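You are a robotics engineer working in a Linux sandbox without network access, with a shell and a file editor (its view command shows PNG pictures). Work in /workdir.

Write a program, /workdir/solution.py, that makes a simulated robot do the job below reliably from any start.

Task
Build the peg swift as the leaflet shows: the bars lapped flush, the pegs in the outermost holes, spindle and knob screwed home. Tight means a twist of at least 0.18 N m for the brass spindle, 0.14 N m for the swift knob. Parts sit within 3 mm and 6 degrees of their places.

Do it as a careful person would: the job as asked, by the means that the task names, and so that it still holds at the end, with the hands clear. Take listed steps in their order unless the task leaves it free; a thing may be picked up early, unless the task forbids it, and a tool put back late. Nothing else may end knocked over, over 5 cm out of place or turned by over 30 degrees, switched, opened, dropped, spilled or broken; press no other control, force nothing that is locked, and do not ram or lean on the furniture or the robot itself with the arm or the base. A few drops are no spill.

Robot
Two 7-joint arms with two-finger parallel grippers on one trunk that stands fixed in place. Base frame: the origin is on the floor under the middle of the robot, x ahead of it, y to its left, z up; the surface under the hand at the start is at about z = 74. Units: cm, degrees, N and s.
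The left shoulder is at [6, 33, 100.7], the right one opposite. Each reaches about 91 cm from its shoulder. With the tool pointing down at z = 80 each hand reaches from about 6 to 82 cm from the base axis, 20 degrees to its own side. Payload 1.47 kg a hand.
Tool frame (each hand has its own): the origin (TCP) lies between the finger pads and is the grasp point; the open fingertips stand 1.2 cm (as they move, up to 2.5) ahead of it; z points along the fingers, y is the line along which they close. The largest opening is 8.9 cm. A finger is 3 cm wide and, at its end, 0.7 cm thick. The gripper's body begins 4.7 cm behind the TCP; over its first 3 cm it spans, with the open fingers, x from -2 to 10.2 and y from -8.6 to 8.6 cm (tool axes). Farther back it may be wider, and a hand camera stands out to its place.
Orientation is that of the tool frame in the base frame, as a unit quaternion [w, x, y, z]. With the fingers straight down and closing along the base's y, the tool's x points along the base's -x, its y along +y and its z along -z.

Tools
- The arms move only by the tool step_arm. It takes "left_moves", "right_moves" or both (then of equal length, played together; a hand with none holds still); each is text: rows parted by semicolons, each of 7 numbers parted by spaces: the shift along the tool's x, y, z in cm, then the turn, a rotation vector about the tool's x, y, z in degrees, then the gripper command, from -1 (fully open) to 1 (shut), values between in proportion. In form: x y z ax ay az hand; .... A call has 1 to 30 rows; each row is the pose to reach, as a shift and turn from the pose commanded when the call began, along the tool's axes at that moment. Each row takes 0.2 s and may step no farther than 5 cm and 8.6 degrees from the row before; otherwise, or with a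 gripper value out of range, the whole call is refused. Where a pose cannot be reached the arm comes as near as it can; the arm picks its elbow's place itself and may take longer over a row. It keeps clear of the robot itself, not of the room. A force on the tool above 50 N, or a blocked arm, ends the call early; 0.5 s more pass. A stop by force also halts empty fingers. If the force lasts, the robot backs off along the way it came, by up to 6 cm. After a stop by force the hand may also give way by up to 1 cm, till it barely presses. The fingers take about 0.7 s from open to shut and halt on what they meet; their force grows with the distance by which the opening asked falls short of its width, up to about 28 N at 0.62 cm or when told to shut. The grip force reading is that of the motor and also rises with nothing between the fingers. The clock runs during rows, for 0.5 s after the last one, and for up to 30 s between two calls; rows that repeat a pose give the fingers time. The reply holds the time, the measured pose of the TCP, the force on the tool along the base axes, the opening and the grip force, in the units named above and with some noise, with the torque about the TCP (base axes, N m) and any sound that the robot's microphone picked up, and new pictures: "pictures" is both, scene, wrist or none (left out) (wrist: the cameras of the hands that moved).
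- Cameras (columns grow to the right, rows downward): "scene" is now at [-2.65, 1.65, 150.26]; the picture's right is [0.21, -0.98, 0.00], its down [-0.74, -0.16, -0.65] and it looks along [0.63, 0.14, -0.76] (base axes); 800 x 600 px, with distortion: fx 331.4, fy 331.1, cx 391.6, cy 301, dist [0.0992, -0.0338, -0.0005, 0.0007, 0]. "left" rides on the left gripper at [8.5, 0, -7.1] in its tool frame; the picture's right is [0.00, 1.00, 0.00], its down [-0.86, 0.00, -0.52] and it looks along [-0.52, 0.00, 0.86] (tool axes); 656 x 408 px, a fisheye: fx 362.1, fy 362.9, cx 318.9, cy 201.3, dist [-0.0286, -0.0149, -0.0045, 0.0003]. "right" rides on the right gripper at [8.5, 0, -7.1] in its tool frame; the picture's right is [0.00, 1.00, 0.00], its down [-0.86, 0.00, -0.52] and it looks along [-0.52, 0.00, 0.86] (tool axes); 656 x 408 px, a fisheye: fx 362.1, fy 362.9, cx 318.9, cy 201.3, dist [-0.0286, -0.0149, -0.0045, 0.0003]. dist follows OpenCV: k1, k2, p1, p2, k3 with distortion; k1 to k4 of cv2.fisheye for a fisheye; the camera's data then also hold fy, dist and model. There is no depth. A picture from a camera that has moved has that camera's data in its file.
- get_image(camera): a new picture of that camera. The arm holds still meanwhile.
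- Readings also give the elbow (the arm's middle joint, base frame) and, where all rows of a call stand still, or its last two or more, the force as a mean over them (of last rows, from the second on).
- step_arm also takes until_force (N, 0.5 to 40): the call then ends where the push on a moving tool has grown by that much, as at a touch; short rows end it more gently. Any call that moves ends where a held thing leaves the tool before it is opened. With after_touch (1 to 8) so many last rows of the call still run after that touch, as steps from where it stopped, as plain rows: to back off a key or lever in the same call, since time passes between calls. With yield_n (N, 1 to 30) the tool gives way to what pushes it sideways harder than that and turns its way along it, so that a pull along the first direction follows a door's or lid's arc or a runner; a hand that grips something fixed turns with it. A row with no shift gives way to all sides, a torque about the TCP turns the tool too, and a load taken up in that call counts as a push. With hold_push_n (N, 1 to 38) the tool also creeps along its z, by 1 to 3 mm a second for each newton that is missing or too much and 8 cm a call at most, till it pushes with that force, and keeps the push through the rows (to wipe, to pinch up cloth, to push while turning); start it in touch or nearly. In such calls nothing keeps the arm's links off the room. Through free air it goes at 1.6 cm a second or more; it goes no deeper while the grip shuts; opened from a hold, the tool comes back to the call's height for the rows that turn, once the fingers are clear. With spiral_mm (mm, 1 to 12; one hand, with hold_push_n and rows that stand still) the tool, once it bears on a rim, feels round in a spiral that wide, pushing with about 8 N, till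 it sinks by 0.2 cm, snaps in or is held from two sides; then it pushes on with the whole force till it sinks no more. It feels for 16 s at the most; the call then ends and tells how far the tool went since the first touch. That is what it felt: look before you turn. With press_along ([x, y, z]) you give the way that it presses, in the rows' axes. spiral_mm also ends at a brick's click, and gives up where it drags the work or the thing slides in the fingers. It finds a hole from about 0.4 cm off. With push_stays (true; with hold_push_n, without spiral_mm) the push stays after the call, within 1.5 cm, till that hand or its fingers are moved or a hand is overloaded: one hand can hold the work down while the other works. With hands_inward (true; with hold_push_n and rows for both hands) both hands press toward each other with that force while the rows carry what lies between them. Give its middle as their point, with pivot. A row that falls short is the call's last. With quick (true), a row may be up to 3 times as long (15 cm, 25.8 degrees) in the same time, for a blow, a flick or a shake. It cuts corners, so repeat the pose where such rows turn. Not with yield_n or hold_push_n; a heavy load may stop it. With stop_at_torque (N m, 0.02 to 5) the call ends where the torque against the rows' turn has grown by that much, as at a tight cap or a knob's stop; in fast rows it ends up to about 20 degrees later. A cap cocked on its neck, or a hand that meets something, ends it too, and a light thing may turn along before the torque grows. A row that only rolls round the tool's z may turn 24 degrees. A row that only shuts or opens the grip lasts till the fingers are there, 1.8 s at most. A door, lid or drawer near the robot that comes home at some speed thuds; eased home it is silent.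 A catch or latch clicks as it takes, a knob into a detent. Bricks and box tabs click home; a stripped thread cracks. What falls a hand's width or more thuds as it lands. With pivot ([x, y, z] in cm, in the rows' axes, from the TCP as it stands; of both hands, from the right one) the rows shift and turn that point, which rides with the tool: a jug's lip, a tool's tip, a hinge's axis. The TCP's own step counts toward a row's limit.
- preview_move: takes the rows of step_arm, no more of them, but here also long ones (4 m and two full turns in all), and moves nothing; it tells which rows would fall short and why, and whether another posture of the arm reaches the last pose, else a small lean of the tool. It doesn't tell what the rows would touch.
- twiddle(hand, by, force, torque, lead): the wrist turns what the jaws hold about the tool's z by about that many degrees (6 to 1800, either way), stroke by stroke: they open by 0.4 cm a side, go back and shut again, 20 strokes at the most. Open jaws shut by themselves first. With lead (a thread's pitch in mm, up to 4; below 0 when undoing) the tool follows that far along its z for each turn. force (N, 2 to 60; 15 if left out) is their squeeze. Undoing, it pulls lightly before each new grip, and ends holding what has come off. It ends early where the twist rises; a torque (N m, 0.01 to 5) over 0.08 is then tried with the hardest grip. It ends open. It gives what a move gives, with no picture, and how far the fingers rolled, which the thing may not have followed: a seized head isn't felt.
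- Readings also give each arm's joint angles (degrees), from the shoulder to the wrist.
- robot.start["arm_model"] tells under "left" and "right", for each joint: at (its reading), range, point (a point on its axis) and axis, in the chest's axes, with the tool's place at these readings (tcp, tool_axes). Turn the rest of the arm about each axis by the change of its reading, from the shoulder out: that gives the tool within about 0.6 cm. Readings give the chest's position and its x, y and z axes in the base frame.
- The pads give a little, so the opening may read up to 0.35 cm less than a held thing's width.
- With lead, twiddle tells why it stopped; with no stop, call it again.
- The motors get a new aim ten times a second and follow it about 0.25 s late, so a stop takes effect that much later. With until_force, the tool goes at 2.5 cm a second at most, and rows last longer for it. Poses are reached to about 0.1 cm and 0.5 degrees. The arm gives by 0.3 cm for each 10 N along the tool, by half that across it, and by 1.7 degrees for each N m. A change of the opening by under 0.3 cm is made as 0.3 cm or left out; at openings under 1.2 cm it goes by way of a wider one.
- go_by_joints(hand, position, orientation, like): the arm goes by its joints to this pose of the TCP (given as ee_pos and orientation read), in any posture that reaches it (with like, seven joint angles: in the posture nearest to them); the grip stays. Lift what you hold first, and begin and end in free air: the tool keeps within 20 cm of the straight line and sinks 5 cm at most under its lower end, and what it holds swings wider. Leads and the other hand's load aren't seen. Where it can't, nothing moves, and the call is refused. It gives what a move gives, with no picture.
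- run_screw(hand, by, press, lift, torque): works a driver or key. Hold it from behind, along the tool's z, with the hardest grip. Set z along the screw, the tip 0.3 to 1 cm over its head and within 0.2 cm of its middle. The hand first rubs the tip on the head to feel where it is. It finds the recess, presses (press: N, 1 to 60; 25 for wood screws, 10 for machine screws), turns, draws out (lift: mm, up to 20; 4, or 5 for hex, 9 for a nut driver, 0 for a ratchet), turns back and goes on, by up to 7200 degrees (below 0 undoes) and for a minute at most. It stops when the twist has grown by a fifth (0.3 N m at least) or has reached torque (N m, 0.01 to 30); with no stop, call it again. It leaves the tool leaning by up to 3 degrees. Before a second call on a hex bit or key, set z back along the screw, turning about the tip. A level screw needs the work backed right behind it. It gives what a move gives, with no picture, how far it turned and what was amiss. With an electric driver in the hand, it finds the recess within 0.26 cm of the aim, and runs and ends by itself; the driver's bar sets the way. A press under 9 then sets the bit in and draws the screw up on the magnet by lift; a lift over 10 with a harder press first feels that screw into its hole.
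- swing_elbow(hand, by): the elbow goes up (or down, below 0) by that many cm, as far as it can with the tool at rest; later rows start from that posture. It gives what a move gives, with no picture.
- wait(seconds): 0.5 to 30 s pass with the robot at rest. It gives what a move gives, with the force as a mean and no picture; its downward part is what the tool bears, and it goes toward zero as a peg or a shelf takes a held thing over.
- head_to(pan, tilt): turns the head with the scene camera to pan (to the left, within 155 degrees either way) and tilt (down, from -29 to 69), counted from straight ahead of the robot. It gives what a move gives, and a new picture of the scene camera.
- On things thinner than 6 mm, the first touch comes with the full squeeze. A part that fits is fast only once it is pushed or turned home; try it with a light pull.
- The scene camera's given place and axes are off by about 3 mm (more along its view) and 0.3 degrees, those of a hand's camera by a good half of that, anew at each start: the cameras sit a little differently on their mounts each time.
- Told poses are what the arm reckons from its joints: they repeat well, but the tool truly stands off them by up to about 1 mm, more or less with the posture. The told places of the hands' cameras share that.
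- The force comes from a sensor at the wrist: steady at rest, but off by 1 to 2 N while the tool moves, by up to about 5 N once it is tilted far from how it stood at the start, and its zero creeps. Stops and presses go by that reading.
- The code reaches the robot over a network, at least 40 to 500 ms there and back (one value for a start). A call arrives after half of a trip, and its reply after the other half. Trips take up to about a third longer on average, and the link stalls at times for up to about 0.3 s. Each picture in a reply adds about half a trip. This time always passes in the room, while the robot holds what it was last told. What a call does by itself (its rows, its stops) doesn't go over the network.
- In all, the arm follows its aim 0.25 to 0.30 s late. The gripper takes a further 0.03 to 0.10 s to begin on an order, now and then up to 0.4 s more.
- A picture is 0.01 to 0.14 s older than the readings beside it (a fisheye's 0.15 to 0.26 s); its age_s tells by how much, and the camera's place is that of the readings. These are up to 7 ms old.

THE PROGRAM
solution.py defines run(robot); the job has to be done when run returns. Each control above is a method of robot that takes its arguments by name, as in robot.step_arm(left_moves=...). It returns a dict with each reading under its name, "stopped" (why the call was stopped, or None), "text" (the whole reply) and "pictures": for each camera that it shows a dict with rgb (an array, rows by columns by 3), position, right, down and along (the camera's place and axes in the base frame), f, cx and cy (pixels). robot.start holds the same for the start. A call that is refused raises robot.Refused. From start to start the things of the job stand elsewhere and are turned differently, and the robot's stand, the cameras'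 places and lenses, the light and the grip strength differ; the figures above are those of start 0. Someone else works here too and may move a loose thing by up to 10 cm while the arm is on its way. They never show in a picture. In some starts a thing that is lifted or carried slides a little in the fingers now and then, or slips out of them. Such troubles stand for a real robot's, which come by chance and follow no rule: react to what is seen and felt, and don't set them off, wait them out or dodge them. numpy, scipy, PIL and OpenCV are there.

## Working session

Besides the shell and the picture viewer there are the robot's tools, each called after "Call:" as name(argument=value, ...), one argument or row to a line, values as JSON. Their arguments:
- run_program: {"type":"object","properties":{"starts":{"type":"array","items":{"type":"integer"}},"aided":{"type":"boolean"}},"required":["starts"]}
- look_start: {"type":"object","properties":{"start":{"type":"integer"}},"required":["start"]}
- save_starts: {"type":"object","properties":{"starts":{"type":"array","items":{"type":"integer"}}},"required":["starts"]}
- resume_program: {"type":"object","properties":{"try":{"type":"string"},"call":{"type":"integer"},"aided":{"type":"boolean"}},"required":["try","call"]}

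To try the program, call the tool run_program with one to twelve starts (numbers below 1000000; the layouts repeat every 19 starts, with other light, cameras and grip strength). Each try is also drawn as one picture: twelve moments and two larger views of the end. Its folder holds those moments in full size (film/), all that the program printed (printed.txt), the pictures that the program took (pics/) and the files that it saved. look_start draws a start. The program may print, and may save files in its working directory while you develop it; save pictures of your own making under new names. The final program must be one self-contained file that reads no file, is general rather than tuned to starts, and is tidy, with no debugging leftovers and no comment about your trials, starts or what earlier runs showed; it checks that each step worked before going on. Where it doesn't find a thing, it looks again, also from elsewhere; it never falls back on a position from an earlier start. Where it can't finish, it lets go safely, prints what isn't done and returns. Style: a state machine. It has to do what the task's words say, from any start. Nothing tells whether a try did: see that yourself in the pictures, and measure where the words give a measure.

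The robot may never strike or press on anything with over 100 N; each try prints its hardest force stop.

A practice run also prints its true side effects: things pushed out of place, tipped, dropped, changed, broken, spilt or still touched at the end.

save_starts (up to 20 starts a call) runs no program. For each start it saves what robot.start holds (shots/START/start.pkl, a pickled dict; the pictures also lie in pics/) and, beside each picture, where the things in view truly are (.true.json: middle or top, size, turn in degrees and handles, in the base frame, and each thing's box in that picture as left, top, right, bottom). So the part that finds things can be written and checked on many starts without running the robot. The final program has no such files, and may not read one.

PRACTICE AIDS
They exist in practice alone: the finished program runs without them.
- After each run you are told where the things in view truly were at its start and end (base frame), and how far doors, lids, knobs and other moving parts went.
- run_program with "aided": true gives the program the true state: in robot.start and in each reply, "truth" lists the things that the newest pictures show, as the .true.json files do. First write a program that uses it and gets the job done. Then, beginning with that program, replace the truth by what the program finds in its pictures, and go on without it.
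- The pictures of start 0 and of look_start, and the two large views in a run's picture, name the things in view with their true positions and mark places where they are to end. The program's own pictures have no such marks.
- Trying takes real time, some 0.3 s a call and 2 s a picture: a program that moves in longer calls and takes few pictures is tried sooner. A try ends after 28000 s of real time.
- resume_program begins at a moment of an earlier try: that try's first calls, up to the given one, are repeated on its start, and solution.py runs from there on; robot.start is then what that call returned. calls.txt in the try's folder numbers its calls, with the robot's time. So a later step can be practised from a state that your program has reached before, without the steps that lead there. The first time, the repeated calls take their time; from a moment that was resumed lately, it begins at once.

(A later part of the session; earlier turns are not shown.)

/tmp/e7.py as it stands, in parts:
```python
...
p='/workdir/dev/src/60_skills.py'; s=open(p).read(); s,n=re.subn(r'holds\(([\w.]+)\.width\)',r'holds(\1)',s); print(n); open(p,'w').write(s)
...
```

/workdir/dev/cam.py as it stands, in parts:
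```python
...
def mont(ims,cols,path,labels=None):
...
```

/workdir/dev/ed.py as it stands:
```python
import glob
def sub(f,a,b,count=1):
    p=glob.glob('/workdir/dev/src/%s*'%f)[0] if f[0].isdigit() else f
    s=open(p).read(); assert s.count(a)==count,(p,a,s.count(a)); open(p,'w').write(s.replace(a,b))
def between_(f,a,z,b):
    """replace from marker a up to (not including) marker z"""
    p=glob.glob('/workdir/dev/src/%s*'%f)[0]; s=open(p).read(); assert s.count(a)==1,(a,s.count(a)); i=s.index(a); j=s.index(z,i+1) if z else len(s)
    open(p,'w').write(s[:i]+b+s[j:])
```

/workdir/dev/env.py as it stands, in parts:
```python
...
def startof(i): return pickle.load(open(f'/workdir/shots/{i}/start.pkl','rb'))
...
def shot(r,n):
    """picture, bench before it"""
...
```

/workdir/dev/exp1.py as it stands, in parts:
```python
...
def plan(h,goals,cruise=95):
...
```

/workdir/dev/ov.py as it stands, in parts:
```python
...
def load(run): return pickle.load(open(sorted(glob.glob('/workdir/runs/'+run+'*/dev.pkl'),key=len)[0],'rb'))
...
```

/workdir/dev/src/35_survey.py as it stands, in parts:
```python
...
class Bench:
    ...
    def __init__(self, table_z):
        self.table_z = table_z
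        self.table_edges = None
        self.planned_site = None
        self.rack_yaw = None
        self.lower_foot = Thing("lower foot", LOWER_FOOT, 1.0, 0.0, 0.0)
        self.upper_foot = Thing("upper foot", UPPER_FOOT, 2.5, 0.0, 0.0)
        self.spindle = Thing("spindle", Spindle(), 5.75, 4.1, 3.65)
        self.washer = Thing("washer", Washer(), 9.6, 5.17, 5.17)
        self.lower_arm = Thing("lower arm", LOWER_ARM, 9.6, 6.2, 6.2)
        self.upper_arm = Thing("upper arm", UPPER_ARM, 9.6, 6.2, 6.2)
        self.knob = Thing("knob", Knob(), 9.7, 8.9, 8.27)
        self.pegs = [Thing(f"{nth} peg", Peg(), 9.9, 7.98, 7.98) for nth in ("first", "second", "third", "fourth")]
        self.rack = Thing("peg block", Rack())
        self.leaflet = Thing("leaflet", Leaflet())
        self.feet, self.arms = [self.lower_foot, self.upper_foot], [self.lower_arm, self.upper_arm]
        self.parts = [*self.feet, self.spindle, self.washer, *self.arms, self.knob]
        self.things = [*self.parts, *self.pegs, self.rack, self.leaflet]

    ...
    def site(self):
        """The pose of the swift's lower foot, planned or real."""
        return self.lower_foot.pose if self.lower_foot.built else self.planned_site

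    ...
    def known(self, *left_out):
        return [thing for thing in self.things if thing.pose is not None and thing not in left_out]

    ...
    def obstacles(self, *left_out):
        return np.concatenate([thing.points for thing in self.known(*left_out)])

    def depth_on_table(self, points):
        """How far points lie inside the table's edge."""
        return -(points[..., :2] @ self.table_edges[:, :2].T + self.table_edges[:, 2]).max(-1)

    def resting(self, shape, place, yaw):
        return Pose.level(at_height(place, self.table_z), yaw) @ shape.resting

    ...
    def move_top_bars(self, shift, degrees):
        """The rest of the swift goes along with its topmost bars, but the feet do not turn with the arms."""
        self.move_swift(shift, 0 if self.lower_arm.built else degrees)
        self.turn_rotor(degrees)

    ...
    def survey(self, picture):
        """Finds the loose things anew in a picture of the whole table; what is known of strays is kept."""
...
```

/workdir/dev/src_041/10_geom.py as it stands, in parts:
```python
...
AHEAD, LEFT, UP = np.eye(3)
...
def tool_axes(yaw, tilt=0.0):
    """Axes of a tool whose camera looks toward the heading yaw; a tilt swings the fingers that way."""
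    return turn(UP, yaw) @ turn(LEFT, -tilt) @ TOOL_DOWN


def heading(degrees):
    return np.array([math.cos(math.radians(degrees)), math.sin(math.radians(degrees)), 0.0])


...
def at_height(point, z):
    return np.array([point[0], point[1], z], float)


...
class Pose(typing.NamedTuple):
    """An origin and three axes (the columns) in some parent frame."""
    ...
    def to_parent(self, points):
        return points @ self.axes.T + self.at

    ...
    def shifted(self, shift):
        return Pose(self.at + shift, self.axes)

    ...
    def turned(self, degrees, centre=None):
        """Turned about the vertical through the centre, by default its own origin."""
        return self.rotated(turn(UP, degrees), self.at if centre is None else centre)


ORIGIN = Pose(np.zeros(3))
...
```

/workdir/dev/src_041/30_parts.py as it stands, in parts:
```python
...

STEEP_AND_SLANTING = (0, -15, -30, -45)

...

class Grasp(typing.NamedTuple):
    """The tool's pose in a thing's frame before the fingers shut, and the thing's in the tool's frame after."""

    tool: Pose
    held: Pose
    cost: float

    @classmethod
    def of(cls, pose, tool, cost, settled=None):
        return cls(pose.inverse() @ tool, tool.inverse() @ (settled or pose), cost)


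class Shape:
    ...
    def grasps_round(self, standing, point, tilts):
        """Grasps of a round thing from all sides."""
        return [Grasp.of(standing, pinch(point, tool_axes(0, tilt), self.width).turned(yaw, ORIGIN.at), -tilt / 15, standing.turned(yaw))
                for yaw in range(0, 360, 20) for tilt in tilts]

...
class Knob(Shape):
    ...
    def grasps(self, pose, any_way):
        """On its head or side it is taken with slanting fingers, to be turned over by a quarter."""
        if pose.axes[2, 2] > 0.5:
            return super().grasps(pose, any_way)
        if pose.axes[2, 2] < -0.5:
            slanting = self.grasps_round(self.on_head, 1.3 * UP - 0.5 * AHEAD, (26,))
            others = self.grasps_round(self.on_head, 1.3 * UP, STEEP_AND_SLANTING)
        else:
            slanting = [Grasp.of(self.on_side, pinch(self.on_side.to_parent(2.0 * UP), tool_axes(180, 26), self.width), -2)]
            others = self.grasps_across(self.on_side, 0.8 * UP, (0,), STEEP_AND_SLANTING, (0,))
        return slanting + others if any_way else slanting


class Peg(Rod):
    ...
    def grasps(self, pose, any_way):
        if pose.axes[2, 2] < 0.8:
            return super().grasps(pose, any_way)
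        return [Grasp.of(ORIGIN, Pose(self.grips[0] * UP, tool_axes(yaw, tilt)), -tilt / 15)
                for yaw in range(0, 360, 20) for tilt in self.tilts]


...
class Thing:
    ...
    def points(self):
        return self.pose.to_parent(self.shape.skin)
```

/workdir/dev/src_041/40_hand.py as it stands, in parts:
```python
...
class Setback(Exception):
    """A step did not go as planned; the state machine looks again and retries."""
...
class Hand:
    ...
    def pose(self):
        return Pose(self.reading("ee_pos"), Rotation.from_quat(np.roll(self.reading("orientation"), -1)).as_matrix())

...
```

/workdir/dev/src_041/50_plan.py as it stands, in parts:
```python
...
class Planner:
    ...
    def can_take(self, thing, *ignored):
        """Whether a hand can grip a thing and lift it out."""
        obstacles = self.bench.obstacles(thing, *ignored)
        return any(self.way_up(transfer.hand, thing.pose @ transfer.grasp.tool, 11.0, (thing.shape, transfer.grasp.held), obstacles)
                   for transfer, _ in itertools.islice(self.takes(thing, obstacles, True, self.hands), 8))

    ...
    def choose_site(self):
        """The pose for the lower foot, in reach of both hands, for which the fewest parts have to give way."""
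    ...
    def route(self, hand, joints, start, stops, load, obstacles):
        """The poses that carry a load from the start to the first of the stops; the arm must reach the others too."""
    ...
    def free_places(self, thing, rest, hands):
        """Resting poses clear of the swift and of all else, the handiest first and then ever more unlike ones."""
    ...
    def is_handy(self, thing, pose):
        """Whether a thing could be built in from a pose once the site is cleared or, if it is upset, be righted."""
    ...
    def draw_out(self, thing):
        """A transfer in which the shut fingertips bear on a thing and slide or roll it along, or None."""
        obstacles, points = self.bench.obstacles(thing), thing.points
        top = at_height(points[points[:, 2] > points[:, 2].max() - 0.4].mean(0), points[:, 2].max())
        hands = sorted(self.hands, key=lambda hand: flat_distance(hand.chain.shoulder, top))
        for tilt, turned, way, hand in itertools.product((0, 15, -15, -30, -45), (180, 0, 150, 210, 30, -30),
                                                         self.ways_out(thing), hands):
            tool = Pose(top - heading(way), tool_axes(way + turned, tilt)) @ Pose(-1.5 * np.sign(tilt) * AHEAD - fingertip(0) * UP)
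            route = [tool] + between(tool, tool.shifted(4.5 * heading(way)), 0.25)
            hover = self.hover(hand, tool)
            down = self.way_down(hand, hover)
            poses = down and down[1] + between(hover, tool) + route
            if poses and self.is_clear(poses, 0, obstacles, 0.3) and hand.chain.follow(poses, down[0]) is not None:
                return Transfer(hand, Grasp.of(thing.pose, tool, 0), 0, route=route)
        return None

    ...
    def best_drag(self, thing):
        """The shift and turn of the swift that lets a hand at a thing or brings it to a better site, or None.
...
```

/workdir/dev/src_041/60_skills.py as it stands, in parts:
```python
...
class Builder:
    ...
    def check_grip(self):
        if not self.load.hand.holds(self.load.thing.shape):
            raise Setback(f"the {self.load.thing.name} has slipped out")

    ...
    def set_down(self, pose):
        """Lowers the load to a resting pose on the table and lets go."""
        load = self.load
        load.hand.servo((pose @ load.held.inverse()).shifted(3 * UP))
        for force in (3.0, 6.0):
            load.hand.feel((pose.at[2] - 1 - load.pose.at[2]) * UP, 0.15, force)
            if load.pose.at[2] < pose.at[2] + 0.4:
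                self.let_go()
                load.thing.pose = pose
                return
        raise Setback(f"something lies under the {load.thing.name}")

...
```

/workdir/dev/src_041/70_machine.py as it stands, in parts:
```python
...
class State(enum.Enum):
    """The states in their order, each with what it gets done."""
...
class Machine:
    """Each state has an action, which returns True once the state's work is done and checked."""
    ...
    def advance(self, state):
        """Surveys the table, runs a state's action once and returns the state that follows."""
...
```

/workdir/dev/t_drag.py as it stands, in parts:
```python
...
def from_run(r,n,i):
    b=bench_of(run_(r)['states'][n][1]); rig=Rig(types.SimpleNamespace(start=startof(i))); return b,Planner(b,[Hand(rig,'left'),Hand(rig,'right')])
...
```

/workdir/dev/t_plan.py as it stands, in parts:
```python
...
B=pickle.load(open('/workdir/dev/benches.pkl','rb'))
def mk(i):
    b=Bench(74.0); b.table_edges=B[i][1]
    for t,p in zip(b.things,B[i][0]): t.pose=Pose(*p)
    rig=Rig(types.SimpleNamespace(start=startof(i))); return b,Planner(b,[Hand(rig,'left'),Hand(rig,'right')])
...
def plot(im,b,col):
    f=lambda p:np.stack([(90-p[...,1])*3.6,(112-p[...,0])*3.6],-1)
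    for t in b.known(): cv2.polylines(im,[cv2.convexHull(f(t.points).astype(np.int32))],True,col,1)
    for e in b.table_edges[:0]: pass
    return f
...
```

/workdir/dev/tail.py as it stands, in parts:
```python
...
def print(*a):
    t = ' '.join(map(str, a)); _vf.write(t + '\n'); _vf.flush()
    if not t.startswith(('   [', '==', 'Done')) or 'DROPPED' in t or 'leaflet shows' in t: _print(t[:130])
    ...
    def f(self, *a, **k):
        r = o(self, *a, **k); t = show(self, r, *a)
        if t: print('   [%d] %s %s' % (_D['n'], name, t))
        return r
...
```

```bash
cd /workdir; ls runs/041_start57 runs/041_start59; python dev/stats.py 041 | tail -40; sed -n '9,75p' runs/041_start57/verbose.txt | grep -v STRAY | cut -c1-190
```

```text
runs/041_start57:
calls.txt
dev.pkl
film
film.png
log.pkl
pics
printed.txt
solution.py
verbose.txt

runs/041_start59:
calls.txt
dev.pkl
film
film.png
log.pkl
pics
printed.txt
solution.py
verbose.txt
upper foot       looks    n=16  ([0, 1, 1, 1, 1, 1], 'med', 1, [1, 1, 1, 1, 1])
upper foot       in_hand  n=15  ([0.62, 0.7, 0.72, 0.73, 0.74, 0.77], 'med', 0.79, [0.84, 0.87, 0.91, 0.93, 1.0])
UPPER_FOOT       bars     n=24  ([0.89, 0.9, 0.91, 0.92, 0.92, 0.92], 'med', 0.94, [0.96, 0.97, 0.97, 0.97, 0.99])
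UPPER_FOOT       seated   n=12  [0.89, 0.91, 0.93, 0.93, 0.94, 0.94, 0.94, 0.94, 0.94, 0.95, 0.95, 0.96]
UPPER_FOOT       rise     n=12  [-0.06, -0.06, -0.05, -0.04, -0.03, -0.02, -0.02, 0.0, 0.02, 0.03, 0.04, 0.05]
SPINDLE          bars     n=24  ([0.62, 0.7, 0.75, 0.76, 0.77, 0.81], 'med', 0.91, [0.98, 0.98, 0.98, 0.98, 0.98])
SPINDLE          seated   n=12  [0.73, 0.75, 0.75, 0.77, 0.78, 0.79, 0.81, 0.82, 0.85, 0.86, 0.86, 0.87]
SPINDLE          rise     n=12  [-0.11, -0.11, -0.09, -0.08, -0.07, -0.05, -0.04, -0.03, -0.03, -0.02, -0.0, 0.03]
TIGHTEN_SPINDLE  bars     n=72  ([0.64, 0.67, 0.7, 0.81, 0.83, 0.85], 'med', 0.94, [0.96, 0.97, 0.97, 0.97, 0.97])
TIGHTEN_SPINDLE  twist    n=12  [0.29, 0.32, 0.322, 0.323, 0.328, 0.328, 0.33, 0.33, 0.335, 0.34, 0.347, 0.35]
TIGHTEN_SPINDLE  seated   n=12  [0.75, 0.78, 0.8, 0.8, 0.81, 0.81, 0.86, 0.86, 0.87, 0.89, 0.92, 0.93]
TIGHTEN_SPINDLE  rise     n=12  [-0.08, -0.06, -0.05, -0.04, -0.02, -0.01, -0.01, -0.01, 0.0, 0.01, 0.02, 0.09]
WASHER           bars     n=24  ([0.57, 0.6, 0.66, 0.67, 0.7, 0.7], 'med', 0.82, [0.91, 0.92, 0.95, 0.96, 0.96])
WASHER           seated   n=12  [0.83, 0.83, 0.89, 0.91, 0.92, 0.92, 0.92, 0.94, 0.94, 0.95, 0.97, 0.98]
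WASHER           rise     n=12  [-0.03, 0.06, 0.06, 0.07, 0.08, 0.08, 0.09, 0.11, 0.12, 0.15, 0.21, 0.25]
lower arm        locate   n=18  ([0.96, 0.98, 0.99, 0.99, 1.0, 1.0], 'med', 1.0, [1.0, 1.0, 1.0, 1.0, 1.0])
lower arm        wiggles  n=18  ([0, 0, 0, 0, 0, 0], 'med', 0, [0, 0, 0, 1, 3])
lower arm        looks    n=18  ([0, 1, 1, 1, 1, 1], 'med', 1, [1, 1, 1, 1, 2])
lower arm        in_hand  n=18  ([0.74, 0.75, 0.76, 0.77, 0.77, 0.78], 'med', 0.81, [0.9, 0.9, 0.92, 0.93, 0.96])
LOWER_ARM        bars     n=25  ([0.73, 0.78, 0.83, 0.84, 0.85, 0.87], 'med', 0.89, [0.91, 0.92, 0.92, 0.95, 0.96])
LOWER_ARM        seated   n=12  [0.85, 0.88, 0.89, 0.9, 0.9, 0.9, 0.91, 0.92, 0.92, 0.94, 0.95, 0.96]
LOWER_ARM        rise     n=12  [-0.04, -0.02, -0.0, 0.01, 0.01, 0.03, 0.04, 0.05, 0.07, 0.08, 0.09, 0.1]
UPPER_ARM        bars     n=24  ([0.8, 0.84, 0.85, 0.85, 0.88, 0.88], 'med', 0.91, [0.93, 0.93, 0.94, 0.95, 0.97])
UPPER_ARM        seated   n=12  [0.93, 0.93, 0.94, 0.94, 0.94, 0.94, 0.95, 0.95, 0.95, 0.96, 0.96, 0.96]
UPPER_ARM        rise     n=12  [-0.07, -0.06, -0.06, -0.05, -0.03, -0.03, -0.01, 0.0, 0.01, 0.03, 0.03, 0.05]
KNOB             bars     n=24  ([0.72, 0.74, 0.74, 0.74, 0.75, 0.76], 'med', 0.9, [0.96, 0.96, 0.97, 0.97, 0.97])
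KNOB             seated   n=12  [0.8, 0.86, 0.86, 0.88, 0.91, 0.92, 0.92, 0.95, 0.95, 0.97, 0.97, 0.97]
KNOB             rise     n=12  [-0.35, -0.32, -0.3, -0.3, -0.29, -0.29, -0.25, -0.24, -0.22, -0.18, -0.14, -0.13]
TIGHTEN_KNOB     bars     n=84  ([0.81, 0.81, 0.84, 0.85, 0.85, 0.85], 'med', 0.92, [0.95, 0.96, 0.96, 0.96, 0.98])
TIGHTEN_KNOB     twist    n=12  [0.205, 0.218, 0.218, 0.227, 0.23, 0.26, 0.262, 0.275, 0.275, 0.33, 0.333, 0.342]
TIGHTEN_KNOB     seated   n=12  [0.83, 0.83, 0.83, 0.83, 0.86, 0.9, 0.91, 0.91, 0.91, 0.91, 0.98, 0.98]
TIGHTEN_KNOB     rise     n=12  [-0.32, -0.26, -0.23, -0.22, -0.21, -0.21, -0.2, -0.19, -0.18, -0.18, -0.17, -0.0]
PEGS             bars     n=195 ([0.59, 0.61, 0.64, 0.65, 0.65, 0.66], 'med', 0.91, [1.0, 1.0, 1.0, 1.0, 1.0])
PEGS             seated   n=48  ([0.52, 0.52, 0.54, 0.54, 0.55, 0.56], 'med', 0.65, [0.75, 0.76, 0.76, 0.76, 0.76])
PEGS             rise     n=48  ([-0.29, -0.26, -0.25, -0.25, -0.25, -0.24], 'med', -0.15, [-0.04, -0.03, -0.02, -0.02, 0.02])
peg              locate   n=48  ([0.66, 0.69, 0.71, 0.72, 0.73, 0.74], 'med', 0.78, [0.83, 0.83, 0.84, 0.84, 0.86])
peg              wiggles  n=48  ([0, 0, 0, 0, 0, 0], 'med', 0, [0, 0, 0, 0, 0])
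peg              looks    n=48  ([1, 1, 1, 1, 1, 1], 'med', 1, [1, 1, 2, 2, 2])
peg              in_hand  n=51  ([0.75, 0.76, 0.76, 0.77, 0.78, 0.78], 'med', 0.81, [0.84, 0.85, 0.85, 0.86, 0.89])
ALIGN            bars     n=60  ([0.61, 0.62, 0.66, 0.69, 0.7, 0.71], 'med', 0.99, [1.0, 1.0, 1.0, 1.0, 1.0])
== LOWER_FOOT at call 40
   [41] survey t 110 cpu 14 missing []
   [45] fit locate share 0.93 -> [54.97  6.03 74.08] -0.1 
   [51] feel left False tcp [54.99  6.1  76.73]
   [54] grip washer left at [54.97  6.03 74.08] yaw -200 z [ 0. -0. -1.] open 3.80 held [ 0.   -0.    2.71] goal (array([54.  , -4.  , 74.07]), array([0., 0., 1.]))
   [57] fit in_hand share 0.79 -> [53.87 -4.   77.98] -210.1 moved [-0.07  0.03  0.02] [ 0.06 -0.08 -0.  ]
   [64] feel left True tcp [54.11 -4.08 76.79] load z -0.01
== LOWER_FOOT at call 69
   [70] survey t 170 cpu 19 missing []
   [74] fit locate share 1.00 -> [47.89 31.36 74.08] 88.5 
   [74] fit locate share 1.00 -> [55.18 36.13 74.07] -269.8 
   [82] feel left False tcp [47.75 27.02 76.8 ]
   [84] grip lower arm left at [47.89 31.36 74.08] yaw 89 z [ 0.  0. -1.] open 3.60 held [-4.4   0.    2.72] goal (array([74.  , 42.  , 74.07]), array([0., 0., 1.]))
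   [85] fit has_shifted share 0.86 -> [47.84 31.33 74.04] 88.6 
   [88] fit in_hand share 0.92 -> [74.   41.89 78.02] 58.8 moved [0.01 0.03 0.  ] [ 0.03  0.13 -0.23]
   [95] feel left True tcp [71.79 38.23 76.83] load z 0.03
== LOWER_FOOT at call 100
   [101] survey t 235 cpu 25 missing []
   [105] fit locate share 0.90 -> [ 78.67 -29.81  75.43] -54.9 
   [109] feel right False tcp [ 78.72 -29.87  77.06]
   [111] grip spindle right at [ 78.67 -29.81  75.43] yaw -235 z [ 0.15 -0.21 -0.97] open 2.95 held [-0.43  0.    1.53] goal (array([ 66.  , -38.  ,  75.55]), array([-1.,  0.,  0.]))
   [114] fit in_hand share 0.84 -> [ 65.98 -37.96  79.55] -55.2 moved [-0.04 -0.   -0.02] [-0.    0.28  0.07]
   [121] feel right True tcp [ 66.07 -38.15  77.09] load z 1.42
== LOWER_FOOT at call 126
   [127] survey t 299 cpu 35 missing []
   [131] fit locate share 1.00 -> [55.19 36.15 74.07] -269.7 
   [131] fit locate share 1.00 -> [62.9  52.51 74.07] 86.9 
   [143] feel left True tcp [56.05 36.66 78.22]
   [144] draw_out DROPPED no: drew out upper arm from [55.19 36.15 74.07] tcp [52.43 34.53 78.24] [ 26.52 -55.01  99.84]
== LOWER_FOOT at call 147
   [158] survey t 411 cpu 78 missing []
   [162] fit locate share 1.00 -> [51.61 33.98 74.07] 86.1 
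   [170] feel left False tcp [51.98 38.35 76.77]
   [172] grip upper arm left at [51.61 33.98 74.07] yaw -94 z [ 0.  0. -1.] open 3.60 held [-4.4   0.    2.72] goal (array([54.  , 54.  , 74.07]), array([0., 0., 1.]))
   [173] fit has_shifted share 0.82 -> [51.58 33.99 74.08] 85.9 
   [176] fit in_hand share 0.91 -> [54.12 54.02 78.04] 71.6 moved [ 0.    0.08 -0.01] [-0.11 -0.31 -0.11]
   [181] feel left True tcp [55.34 58.18 76.77] load z -0.02
== LOWER_FOOT at call 186
   [187] survey t 475 cpu 85 missing []
   [191] fit locate share 1.00 -> [70.55 21.03 74.06] 52.1 
   [191] fit locate share 0.88 -> [74.14 41.96 74.06] 58.3 
   [195] feel left False tcp [67.86 17.58 76.68]
   [197] grip lower foot left at [70.55 21.03 74.06] yaw -128 z [ 0.  0. -1.] open 4.00 held [4.4  0.   2.68] goal (array([53.5 ,  8.  , 74.07]), array([0., 0., 1.]))
   [198] fit has_shifted share 1.00 -> [70.62 21.03 74.19] 52.1 
   [201] fit in_hand share 0.81 -> [49.92 11.52 77.44] 45.2 moved [-0.03  0.01  0.06] [-0.15 -0.46 -0.19]
   [206] feel left True tcp [50.4   4.91 76.81] load z -0.01
   [209] fit bars share 0.99 -> [53.5   7.96 74.05] 44.7 
   [209] fit is_seated share 1.00 -> [53.5   7.95 74.03] 44.7 
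   [209] is_seated lower foot True rise -0.04
Done: laying down the lower foot.
== UPPER_FOOT at call 212
   [213] survey t 532 cpu 90 missing []
   [217] fit locate share 1.00 -> [62.1  47.   74.07] 87.0 
   [224] feel left False tcp [61.83 42.64 76.71]
   [226] grip upper foot left at [62.1  47.   74.07] yaw -93 z [ 0.    0.01 -1.  ] open 4.00 held [4.4  0.   2.68] goal (array([53.5 ,  7.96, 74.07]), array([0., 0., 1.]))
   [227] fit has_shifted share 0.97 -> [62.09 47.01 74.16] 87.0 
   [230] fit in_hand share 0.84 -> [49.8   4.47 79.02] -45.5 moved [-0.02  0.02  0.03] [-0.   -0.17 -0.14]
   [230] fit bars share 0.97 -> [53.47  7.95 74.07] 44.7 
   [236] feel left True tcp [50.38 11.09 76.76] load z 0.01
   [239] fit bars share 0.95 -> [53.46  7.98 74.06] 44.8 
   [239] fit is_seated share 0.91 -> [53.45  7.98 74.05] -45.3 
   [239] is_seated upper foot True rise -0.02
Done: lapping the upper foot over it.
```

```bash
cd /workdir && sed -n '9,45p' runs/041_start59/verbose.txt | cut -c1-190
```

```text
== LOWER_FOOT at call 40
   [41] survey t 103 cpu 14 missing []
   [45] fit locate share 1.00 -> [56.57 33.39 74.  ] -267.3 
   [53] feel left False tcp [56.79 29.   76.72]
   [55] grip upper arm left at [56.57 33.39 74.  ] yaw -267 z [ 0.   -0.01 -1.  ] open 3.60 held [-4.4   0.    2.72] goal (array([58.  , 48.  , 73.99]), array([0., 0., 1.]))
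   [56] fit has_shifted share 0.80 -> [56.56 33.38 74.01] -267.4 
   [59] fit in_hand share 0.90 -> [58.02 48.01 78.07] -267.4 moved [-0.02  0.02 -0.03] [ 0.01 -0.72  0.05]
   [61] STOP stopped in row 6 (left hand): the held thing left the tool; the commanded pose is now the measured one
   [63] feel left True tcp [58.23 43.64 78.29] load z 1.54
   [65] feel left True tcp [58.2  43.63 78.29] load z 1.54
While laying down the lower foot: something lies under the upper arm.
== LOWER_FOOT at call 69
   [76] fit STRAY share 0.95 -> [58.4  47.99 74.05] -265.6 up [-0.    0.05  1.  ]
   [76] fit STRAY share 0.88 -> [58.5  48.01 75.86] -85.6 up [-0.   -0.08 -1.  ]
   [76] fit STRAY share 0.40 -> [59.03 51.03 75.78] 94.3 up [-0.04  0.98  0.18]
   [76] fit STRAY share 0.49 -> [61.66 38.14 83.57] 94.4 up [-0.   -1.   -0.05]
   [80] survey t 205 cpu 54 missing []
   [84] fit locate share 0.79 -> [ 81.48 -22.16  73.99] -2.3 
   [88] feel right False tcp [ 81.09 -22.23  77.1 ]
   [90] grip knob right at [ 81.48 -22.16  73.99] yaw -163 z [ 0.25  0.08 -0.97] open 3.20 held [-0.46  0.    3.05] goal (array([ 64.  , -44.  ,  73.99]), array([0., 0., 1.]))
   [93] fit in_hand share 0.92 -> [ 63.92 -43.97  78.06] -182.1 moved [-0.03  0.   -0.01] [ 0.02 -0.3   0.07]
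   [100] feel right True tcp [ 63.68 -43.96  77.02] load z 0.00
== LOWER_FOOT at call 105
   [106] survey t 260 cpu 60 missing []
   [110] fit locate share 1.00 -> [70.31 -0.53 73.98] -260.7 
   [115] feel left False tcp [69.6   3.82 76.68]
   [118] grip lower foot left at [70.31 -0.53 73.98] yaw -261 z [-0.   -0.01 -1.  ] open 4.00 held [4.4  0.   2.68] goal (array([58.  ,  2.  , 73.99]), array([0., 0., 1.]))
   [119] fit has_shifted share 0.67 -> [70.31 -0.56 74.09] -260.7 
   [121] STOP stopped in row 8 (left hand): the held thing left the tool; the commanded pose is now the measured one
While laying down the lower foot: the lower foot has slipped out.
== LOWER_FOOT at call 125
   [132] fit STRAY share 0.89 -> [68.23  0.87 74.01] -240.5 up [ 0.   -0.02  1.  ]
   [132] fit STRAY share 0.74 -> [68.21  0.8  76.36] -60.5 up [ 0.    0.02 -1.  ]
   [132] fit STRAY share 0.26 -> [67.21  0.07 75.51] 123.1 up [-0.1   0.99  0.08]
   [132] fit STRAY share 0.22 -> [69.18  1.28 75.77] 123.0 up [-0.1  -0.99 -0.08]
   [136] survey t 352 cpu 98 missing []
   [140] fit locate share 1.00 -> [68.2   0.89 74.  ] -240.5 
```

View /workdir/runs/041_start57/film.png

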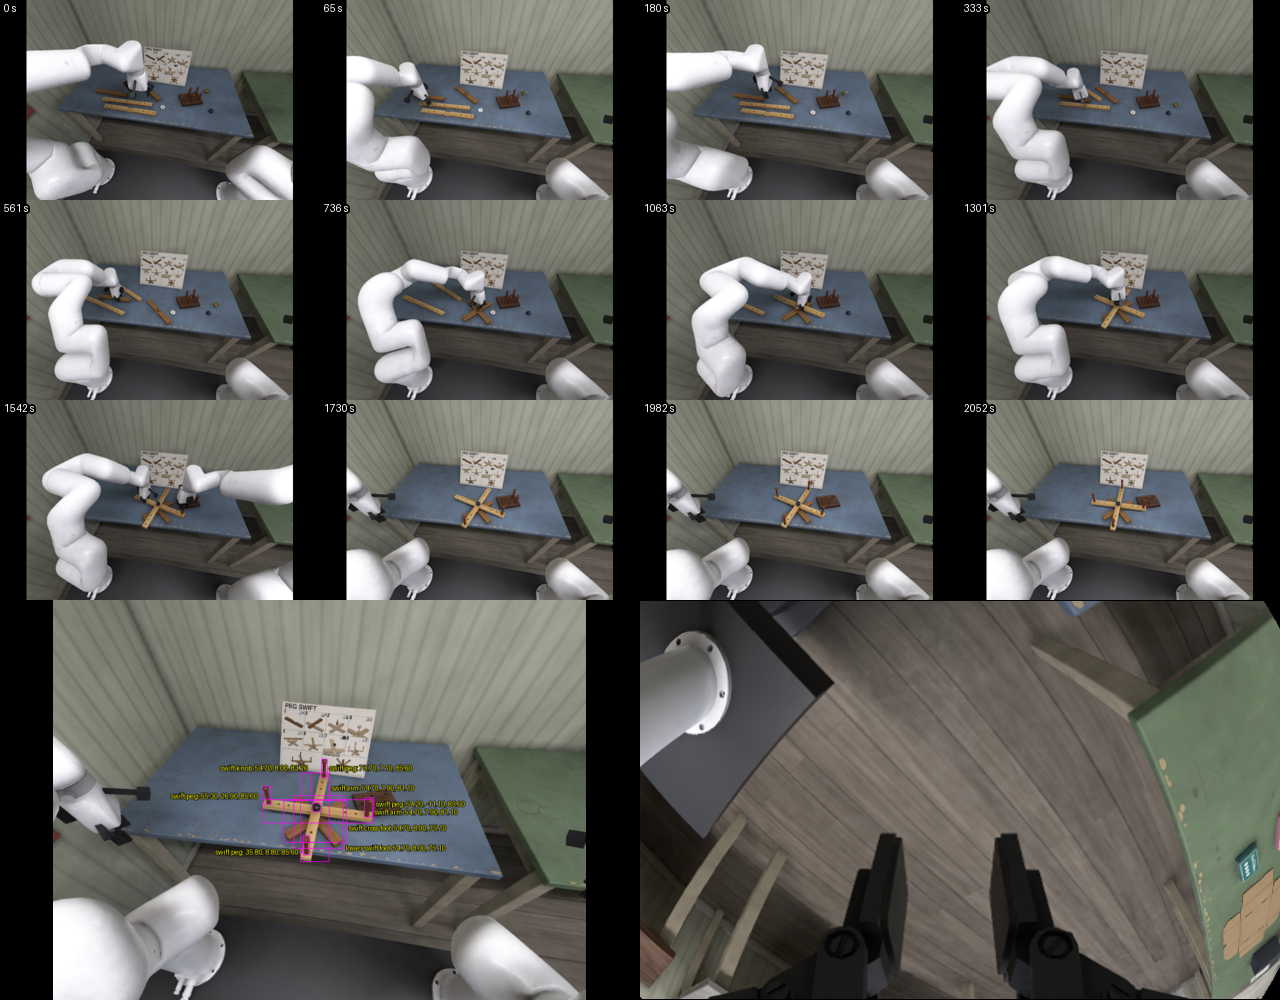

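```bash
cd /workdir && cat dev/t_plan.py; cat > /tmp/t1.py <<'E'
exec(open('/workdir/dev/t_drag.py').read().split("if __name__=='__main__':\n    for r")[0])
b,P=from_run('041_start57',126,0); pic,b0=shot('041_start57',127); b.survey(pic); b.planned_site=P.choose_site(); th=b.upper_arm
print([(t.name,t.pose.at[:2].round(1),round(t.pose.yaw)) for t in b.parts], b.site.at)
takes=list(itertools.islice(P.takes(th,b.obstacles(th),True,P.hands),8)); print([t.hand.name for t,_ in takes])
fp=list(P.free_places(th,ORIGIN,P.hands[:1])); print([(p.at[:2].tolist(),round(p.yaw),[P.is_handy(th,p.turned(t).shifted(.7*AHEAD)) for t in(-5,5)]) for p in fp[:40]])
E
python /tmp/t1.py
```

```text
exec(open('/workdir/dev/env.py').read())
B=pickle.load(open('/workdir/dev/benches.pkl','rb'))
def mk(i):
    b=Bench(74.0); b.table_edges=B[i][1]
    for t,p in zip(b.things,B[i][0]): t.pose=Pose(*p)
    rig=Rig(types.SimpleNamespace(start=startof(i))); return b,Planner(b,[Hand(rig,'left'),Hand(rig,'right')])
def tilt(p): return math.degrees(math.acos(min(1,-p.axes[2,2])))
def desc(th,t):
    g=th.pose@t.grasp.tool; e=t.goal@t.grasp.held.inverse()
    return '%s:%s y%.0f t%.0f o%.1f>(%.0f,%.0f) y%.0f n%d'%(th.name,t.hand.name[0],wrap(g.yaw),tilt(g),t.opening-th.shape.width,*t.goal.at[:2],wrap(e.yaw),len(t.route))
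def plot(im,b,col):
    f=lambda p:np.stack([(90-p[...,1])*3.6,(112-p[...,0])*3.6],-1)
    for t in b.known(): cv2.polylines(im,[cv2.convexHull(f(t.points).astype(np.int32))],True,col,1)
    for e in b.table_edges[:0]: pass
    return f
def sim(i,perturb=None,verbose=True):
    b,P=mk(i); t0=time.time(); log=[]; im=np.full((290,600,3),255,np.uint8); ok=True; slow=0
    if perturb: perturb(b)
    f=plot(im,b,(170,170,170))
    im[::2,::2][np.abs(b.depth_on_table(np.stack(np.meshgrid(112-np.arange(0,290,2)/3.6,90-np.arange(0,600,2)/3.6,indexing='ij'),-1)))<.3]=0
    def shift(th):
        t=P.aside(th)
        if t is None: return False
        log.append('  SHIFT '+desc(th,t)); th.pose=t.goal; return True
    for th in b.parts+b.pegs:
        for k in range(12):
            t1=time.time()
            if not b.lower_foot.built: b.planned_site=P.choose_site()
            way=P.in_the_way(b.site,0.0 if b.lower_foot.built else 1.0)
            if any(shift(w) for w in way+P.out_of_reach()): slow=max(slow,time.time()-t1); continue
            if way:
                log.append('STUCK '+str([w.name for w in way])); ok=False; break
            if th is b.lower_foot: plot(im,b,(0,0,255))
            if th in b.pegs:
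                d=min((h-PEGGING_BEARING+30)%360-30 for h in b.free_holes()); b.turn_rotor(-d)
                for th2 in sorted([p for p in b.pegs if not p.built],key=lambda p:flat_distance(p.pose.at,P.hands[1].chain.shoulder)):
                    t=P.to_swift(th2)
                    if t: th.pose,th2.pose=th2.pose,th.pose; break
            else: t=P.to_swift(th)
            slow=max(slow,time.time()-t1)
            if t:
                log.append('  '+desc(th,t)); th.pose=t.goal.shifted((th.seat-th.rest)*UP); th.built=True; break
            if th in b.pegs or not shift(th): log.append('NOPLAN '+th.name); ok=False; break
        else: ok=False; log.append('LOOP')
        if not ok: break
    plot(im,b,(255,0,0)); cv2.circle(im,tuple(f(b.site.at).astype(int).tolist()),int(21.2*3.6),(0,160,0))
    print(i,'ok' if ok else 'FAIL '+log[-1],'site',b.site.at[:2],round(b.site.yaw),'shifts',[l.split(':')[0][8:] for l in log if 'SHIFT' in l],'%.0fs max %.0f'%(time.time()-t0,slow),flush=True)
    if verbose: print('\n'.join(log))
    return im
if __name__=='__main__':
    ids=[int(a) for a in sys.argv[1:]] or range(19)
    mont([sim(i,verbose=len(ids)<4) for i in ids],3,'/tmp/a.png',list(ids))
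[('lower foot', array([71., 21.]), 53), ('upper foot', array([63. , 52.2]), 88), ('spindle', array([ 66., -38.]), -55), ('washer', array([54.4, -4. ]), 0), ('lower arm', array([74.2, 41.8]), 58), ('upper arm', array([55.5, 36. ]), -270), ('knob', array([ 57.5, -31.2]), 0)] [53.5   8.   74.07]
['left', 'left', 'left', 'left', 'left', 'left', 'left', 'left']
[([78.0, 64.0], 61, [True, True]), ([56.0, -38.0], -224, [True, True]), ([58.0, -42.0], -210, [True, True]), ([80.0, -34.0], -194, [True, True]), ([64.0, -46.0], -194, [True, True]), ([80.0, -32.0], -90, [False, False]), ([64.0, -48.0], 0, [True, True]), ([80.0, -38.0], -134, [True, True]), ([70.0, -48.0], -180, [True, True]), ([76.0, -46.0], -164, [True, True]), ([76.0, -48.0], 0, [True, True])]
```

```bash
cd /workdir && cat > dev/t_mc.py <<'E'
"""the machine on an idealised table with shifted and dropped parts: t_mc.py FIRST COUNT"""
exec(open('/workdir/dev/t_plan.py').read().split("if __name__")[0])
_print=print
class Fake(Builder):
    def setup(s,seed):
        s.rng=r=np.random.default_rng(seed); i=seed%19; b=s.bench; b.table_edges=B[i][1]; s.log=[]; s.true={}
        for t,p in zip(b.things,B[i][0]): t.pose=s.true[t]=Pose(*p)
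        s.takes=0; s.move_at=r.integers(1,9); s.drop_at=set(r.integers(1,11,2)) if r.random()<.6 else (); s.slow=0; s.t=time.time()
    def free(s,th,pose):
        pts=pose.to_parent(th.shape.skin); ob=s.bench.obstacles(th)
        return spatial.KDTree(ob[ob[:,2]<79]).query(pts)[0].min()>.6 and s.bench.depth_on_table(pts).min()>0 and not any(cv2.pointPolygonTest(cv2.convexHull(o.points[:,:2].astype(np.float32)),tuple(pts.mean(0)[:2]),False)>0 for o in s.bench.known(th) if o.points[:,2].min()<76)
    def survey(s):
        s.slow=max(s.slow,time.time()-s.t); s.t=time.time()
        for t in s.bench.parts:
            if not t.built:
                t.pose=s.true[t].shifted(at_height(s.rng.normal(0,.2,2),0)).turned(s.rng.normal(0,3 if t.name=='spindle' else .5)); t.astray=False
    def park(s,*h): pass
    def recover(s): s.load=None
    def reach(s,th,plan):
        if plan(th) is None: raise Setback('no way '+th.name)
        s.takes+=1
        if not th.built:
            if s.takes==s.move_at:
                for _ in range(50):
                    p=s.true[th].shifted(s.rng.uniform(3,10)*heading(s.rng.uniform(0,360))).turned(s.rng.normal(0,10))
                    if s.free(th,p): s.true[th]=p; s.log.append('MOVED %s %s'%(th.name,p.at[:2].round())); raise Setback('moved')
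            th.pose=s.true[th]
        t=plan(th)
        if t is None: raise Setback('no way, close '+th.name)
        return t
    def take(s,th,plan):
        t=s.reach(th,plan)
        if s.takes in s.drop_at:
            for _ in range(30):
                p=t.route[s.rng.integers(len(t.route))]@t.grasp.held
                p=s.bench.resting(th.shape,p.at+s.rng.normal(0,2 if isinstance(th.shape,Bar) else 6,3),p.yaw+s.rng.normal(0,15))
                if s.free(th,p): s.true[th]=p; s.log.append('DROPPED %s %s'%(th.name,p.at[:2].round())); raise Setback('dropped')
        s.cur=th; th.pose=t.goal; return t
    def check_load(s): pass
    def set_down(s,pose): s.true[s.cur]=s.cur.pose=pose; s.log.append('aside %s %s'%(s.cur.name,pose.at[:2]))
    def lower_in(s,g): s.cur.pose=g
    def start_thread(s): pass
    def let_go(s): pass
    def looks_seated(s,*a): return True
    def screw_home(s,*a): pass
    def draw_out(s,th):
        if s.planner.draw_out(th) is None: return False
        t=s.reach(th,s.planner.draw_out); s.true[th]=th.pose.shifted((t.route[-1].at-t.route[0].at)*(.5 if th.name=='spindle' else 1)); s.log.append('OUT '+th.name); return True
    def drag_swift(s,th):
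        m=s.planner.best_drag(th) if s.bench.swift else None
        for _ in range(50) if m else ():
            s.bench.move_top_bars(m[0]/50,m[1]/50)
            if spatial.KDTree(np.concatenate([x.points for x in s.bench.swift])).query(s.true[th].to_parent(th.shape.skin))[0].min()<.4: s.true[th]=s.true[th].shifted(m[0]/50)
        if m: s.log.append('DRAG %s %d'%(m[0][:2],m[1]))
        return m is not None
Builder=Fake
def trial(seed):
    global print
    m=Machine(types.SimpleNamespace(start=startof(seed%19))); f=m.builder; f.setup(seed); st=State.LOWER_FOOT; t0=time.time()
    print=lambda t: None if t.startswith(('Done','Not done')) or t.endswith(('moved.','dropped.')) else f.log.append('!'+t.split(': ')[1])
    while st not in (State.TIGHTEN_KNOB,State.GIVE_UP): last=st; st=m.advance(st)
    print=_print; ok=st is not State.GIVE_UP
    print(seed,'ok' if ok else 'FAIL '+last.name,'%.0fs max %.0f'%(time.time()-t0,f.slow),'; '.join(f.log),flush=True)
    return m,ok
def picture(m):
    b=m.bench; im=np.full((290,600,3),255,np.uint8); f=plot(im,b,(0,0,255)); cv2.circle(im,tuple(f(b.site.at).astype(int).tolist()),int(21.2*3.6),(0,160,0))
    im[::2,::2][np.abs(b.depth_on_table(np.stack(np.meshgrid(112-np.arange(0,290,2)/3.6,90-np.arange(0,600,2)/3.6,indexing='ij'),-1)))<.3]=0
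    return im
if __name__=='__main__':
    if sys.argv[1]=='show': mont([picture(trial(int(s))[0]) for s in sys.argv[2:]],3,'/tmp/a.png',sys.argv[2:])
    else:
        for seed in range(int(sys.argv[1]),int(sys.argv[1])+int(sys.argv[2])): trial(seed)
E
python - <<'E'
exec(open('/workdir/dev/ed.py').read())
sub('35','Knob(), 9.7, 8.9, 8.27)','Knob(), 9.7, 8.78, 8.15)')
sub('60','''0.15, force)
            if load.pose''','''0.15, force)
            self.check_grip()
            if load.pose''')
E
export OMP_NUM_THREADS=1 OPENBLAS_NUM_THREADS=1; (timeout 550 python dev/t_mc.py 0 100 > /tmp/mc0.txt 2>&1 &) ; timeout 550 python dev/t_mc.py 100 100 > /tmp/mc1.txt 2>&1; wc -l /tmp/mc?.txt; grep -h -e FAIL -e Error -e OUT -e DRAG -e '!' /tmp/mc?.txt | cut -c1-420
```

```text
   46 /tmp/mc0.txt
   47 /tmp/mc1.txt
   93 total
6 ok 20s max 4 aside spindle [ 60. -20.]; aside lower arm [52. 38.]; aside upper arm [64. 48.]; MOVED upper foot [83. 44.]; aside upper foot [72. 40.]; DROPPED knob [72. -1.]; aside knob [ 58. -48.]; !no way, close spindle.; aside spindle [ 56. -24.]
38 ok 20s max 4 aside washer [54. -2.]; MOVED upper arm [57. 41.]; aside upper arm [54. 62.]; DROPPED spindle [ 68. -28.]; DROPPED spindle [ 57. -27.]; !no way, close knob.; OUT spindle; aside spindle [ 48. -24.]
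44 FAIL KNOB 37s max 4 aside spindle [ 62. -20.]; DROPPED lower arm [52. 24.]; aside lower arm [50. 38.]; aside upper arm [62. 46.]; aside upper foot [74. 38.]; MOVED knob [88. -7.]; DROPPED lower foot [52. -8.]; !no way knob.; !no way knob.; !no way knob.; !no way knob.; !no way knob.; !no way knob.
45 ok 11s max 3 aside upper foot [66. 32.]; aside lower arm [46. 44.]; aside upper arm [56. 54.]; DROPPED spindle [ 70. -22.]; !no way, close spindle.; MOVED spindle [ 71. -27.]
101 ok 26s max 4 aside spindle [ 60. -20.]; DROPPED lower arm [56. 23.]; MOVED lower arm [51. 29.]; aside lower arm [50. 36.]; aside upper arm [62. 44.]; aside upper foot [72. 38.]; aside knob [ 58. -28.]; DROPPED spindle [ 61. -17.]; aside spindle [ 58. -20.]; DRAG [0. 0.] -20
139 ok 31s max 10 aside spindle [ 60. -18.]; aside lower arm [52. 38.]; aside upper arm [64. 48.]; MOVED upper foot [83. 41.]; DROPPED upper foot [84. 39.]; aside knob [ 58. -26.]; DROPPED lower foot [ 53. -10.]; OUT upper foot; aside upper foot [74. 38.]; aside spindle [ 58. -18.]; aside knob [ 54. -28.]
```

```bash
cd /workdir && export OMP_NUM_THREADS=1 OPENBLAS_NUM_THREADS=1; python dev/t_mc.py show 44 | cut -c1-100; (timeout 2300 python dev/t_mc.py 200 200 > /tmp/mc2.txt 2>&1 &) ; (timeout 2300 python dev/t_mc.py 400 200 > /tmp/mc3.txt 2>&1 &) ; sleep 1
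```

```text
44 FAIL KNOB 37s max 4 aside spindle [ 62. -20.]; DROPPED lower arm [52. 24.]; aside lower arm [50. 
```

View /tmp/a.png

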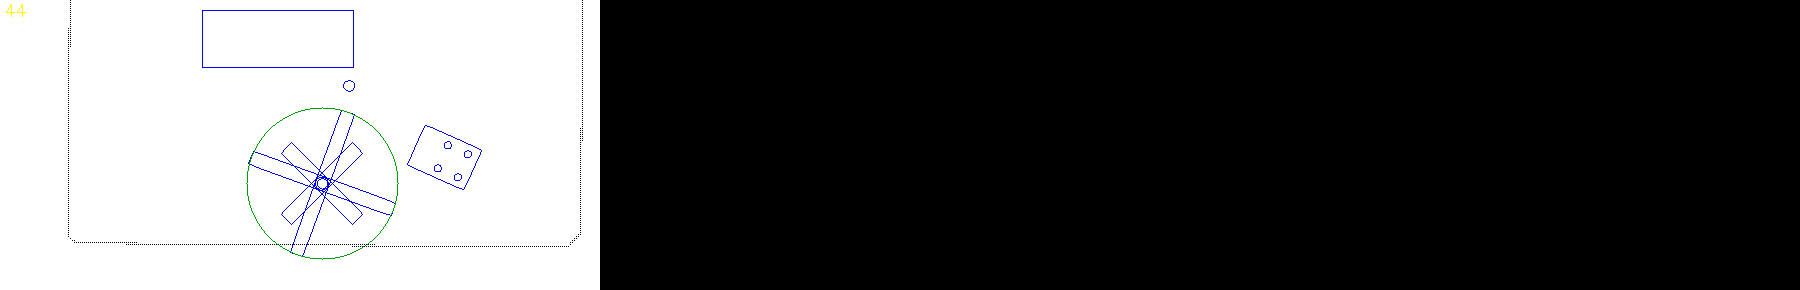

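```bash
cd /workdir && export OMP_NUM_THREADS=1 OPENBLAS_NUM_THREADS=1; python - <<'E'
exec(open('/workdir/dev/ed.py').read())
sub('30',"STEEP_AND_SLANTING = (0, -15, -30, -45)","STEEP_AND_SLANTING = (0, -15, 16, 26, -30, -45)")
sub('30',"ORIGIN.at), -tilt / 15, standing.turned(yaw))","ORIGIN.at), abs(tilt) / 15, standing.turned(yaw))")
sub('30',"slanting = self.grasps_round(self.on_head, 1.3 * UP - 0.5 * AHEAD, (26,))","slanting = [grasp._replace(cost=-2) for grasp in self.grasps_round(self.on_head, 1.3 * UP - 0.5 * AHEAD, (26,))]")
sub('50',"itertools.product((0, 15, -15, -30, -45), (180","itertools.product(STEEP_AND_SLANTING, (180")
E
cat > /tmp/t1.py <<'E'
exec(open('/workdir/dev/t_plan.py').read().split("if __name__")[0])
b,P=mk(6); b.planned_site=P.choose_site()
for t in b.parts:
    if t is not b.knob: t.pose=None
th=b.knob; print(b.leaflet.pose.at,b.leaflet.pose.yaw,P.hands[0].chain.wrist,P.hands[0].chain.span)
for x in (90,88,86,84,82):
    row=''
    for y in range(-40,25,4):
        th.pose=b.resting(th.shape,(x,y),0); row+='T' if P.can_take(th) else 'o' if P.draw_out(th) else '.'
    print(x,row)
print([(i,B[i][0][6][0][:2].round().tolist(),B[i][0][2][0][:2].round().tolist(),B[i][0][12][0][:2].round().tolist()) for i in range(19)])
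E
python /tmp/t1.py
```

```text
[93.25 12.75 74.  ] 0.0 [  6.03   4.62 -24.68] 64.88050450652013
90 T.TTTT.........TT
88 TTTTTTTT.....TTTT
86 TTTTTTTTTT.TTTTTT
84 TTTTTTTTTTTTTTTTT
82 TTTTTTTTTTTTTTTTT
[(0, [58.0, -31.0], [80.0, -30.0], [86.0, 10.0]), (1, [65.0, 6.0], [48.0, -45.0], [88.0, -3.0]), (2, [81.0, -22.0], [52.0, -28.0], [87.0, 9.0]), (3, [50.0, -27.0], [77.0, -33.0], [94.0, -5.0]), (4, [58.0, -6.0], [75.0, -26.0], [98.0, 11.0]), (5, [50.0, -29.0], [54.0, -19.0], [91.0, 5.0]), (6, [86.0, -4.0], [71.0, 1.0], [93.0, 13.0]), (7, [71.0, -12.0], [71.0, -33.0], [92.0, 4.0]), (8, [60.0, -29.0], [71.0, -12.0], [87.0, 7.0]), (9, [47.0, 3.0], [63.0, 5.0], [94.0, 28.0]), (10, [64.0, -11.0], [54.0, -7.0], [88.0, 10.0]), (11, [51.0, -34.0], [74.0, -37.0], [98.0, 8.0]), (12, [64.0, -6.0], [59.0, -14.0], [90.0, 19.0]), (13, [81.0, -44.0], [76.0, -18.0], [93.0, 13.0]), (14, [55.0, -1.0], [69.0, -32.0], [93.0, 1.0]), (15, [76.0, -19.0], [80.0, -8.0], [93.0, -4.0]), (16, [51.0, -14.0], [61.0, 11.0], [92.0, 13.0]), (17, [54.0, -8.0], [74.0, -25.0], [90.0, -5.0]), (18, [81.0, -32.0], [51.0, -31.0], [86.0, -2.0])]
```

```bash
cd /workdir && python - <<'E'
exec(open('/workdir/dev/ed.py').read())
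sub('30',"abs(tilt) / 15","awkwardness(tilt)",2)
sub('30',"tool_axes(yaw, tilt)), -tilt / 15)","tool_axes(yaw, tilt)), awkwardness(tilt))")
sub('30','''class Grasp(typing''','''def awkwardness(tilt):
    """A tilt above zero brings the hand camera near the table."""
    return max(tilt / 5, -tilt / 15)


class Grasp(typing''')
E
sleep 570; wc -l /tmp/mc[23].txt
```

```text
   53 /tmp/mc2.txt
   57 /tmp/mc3.txt
  110 total
```

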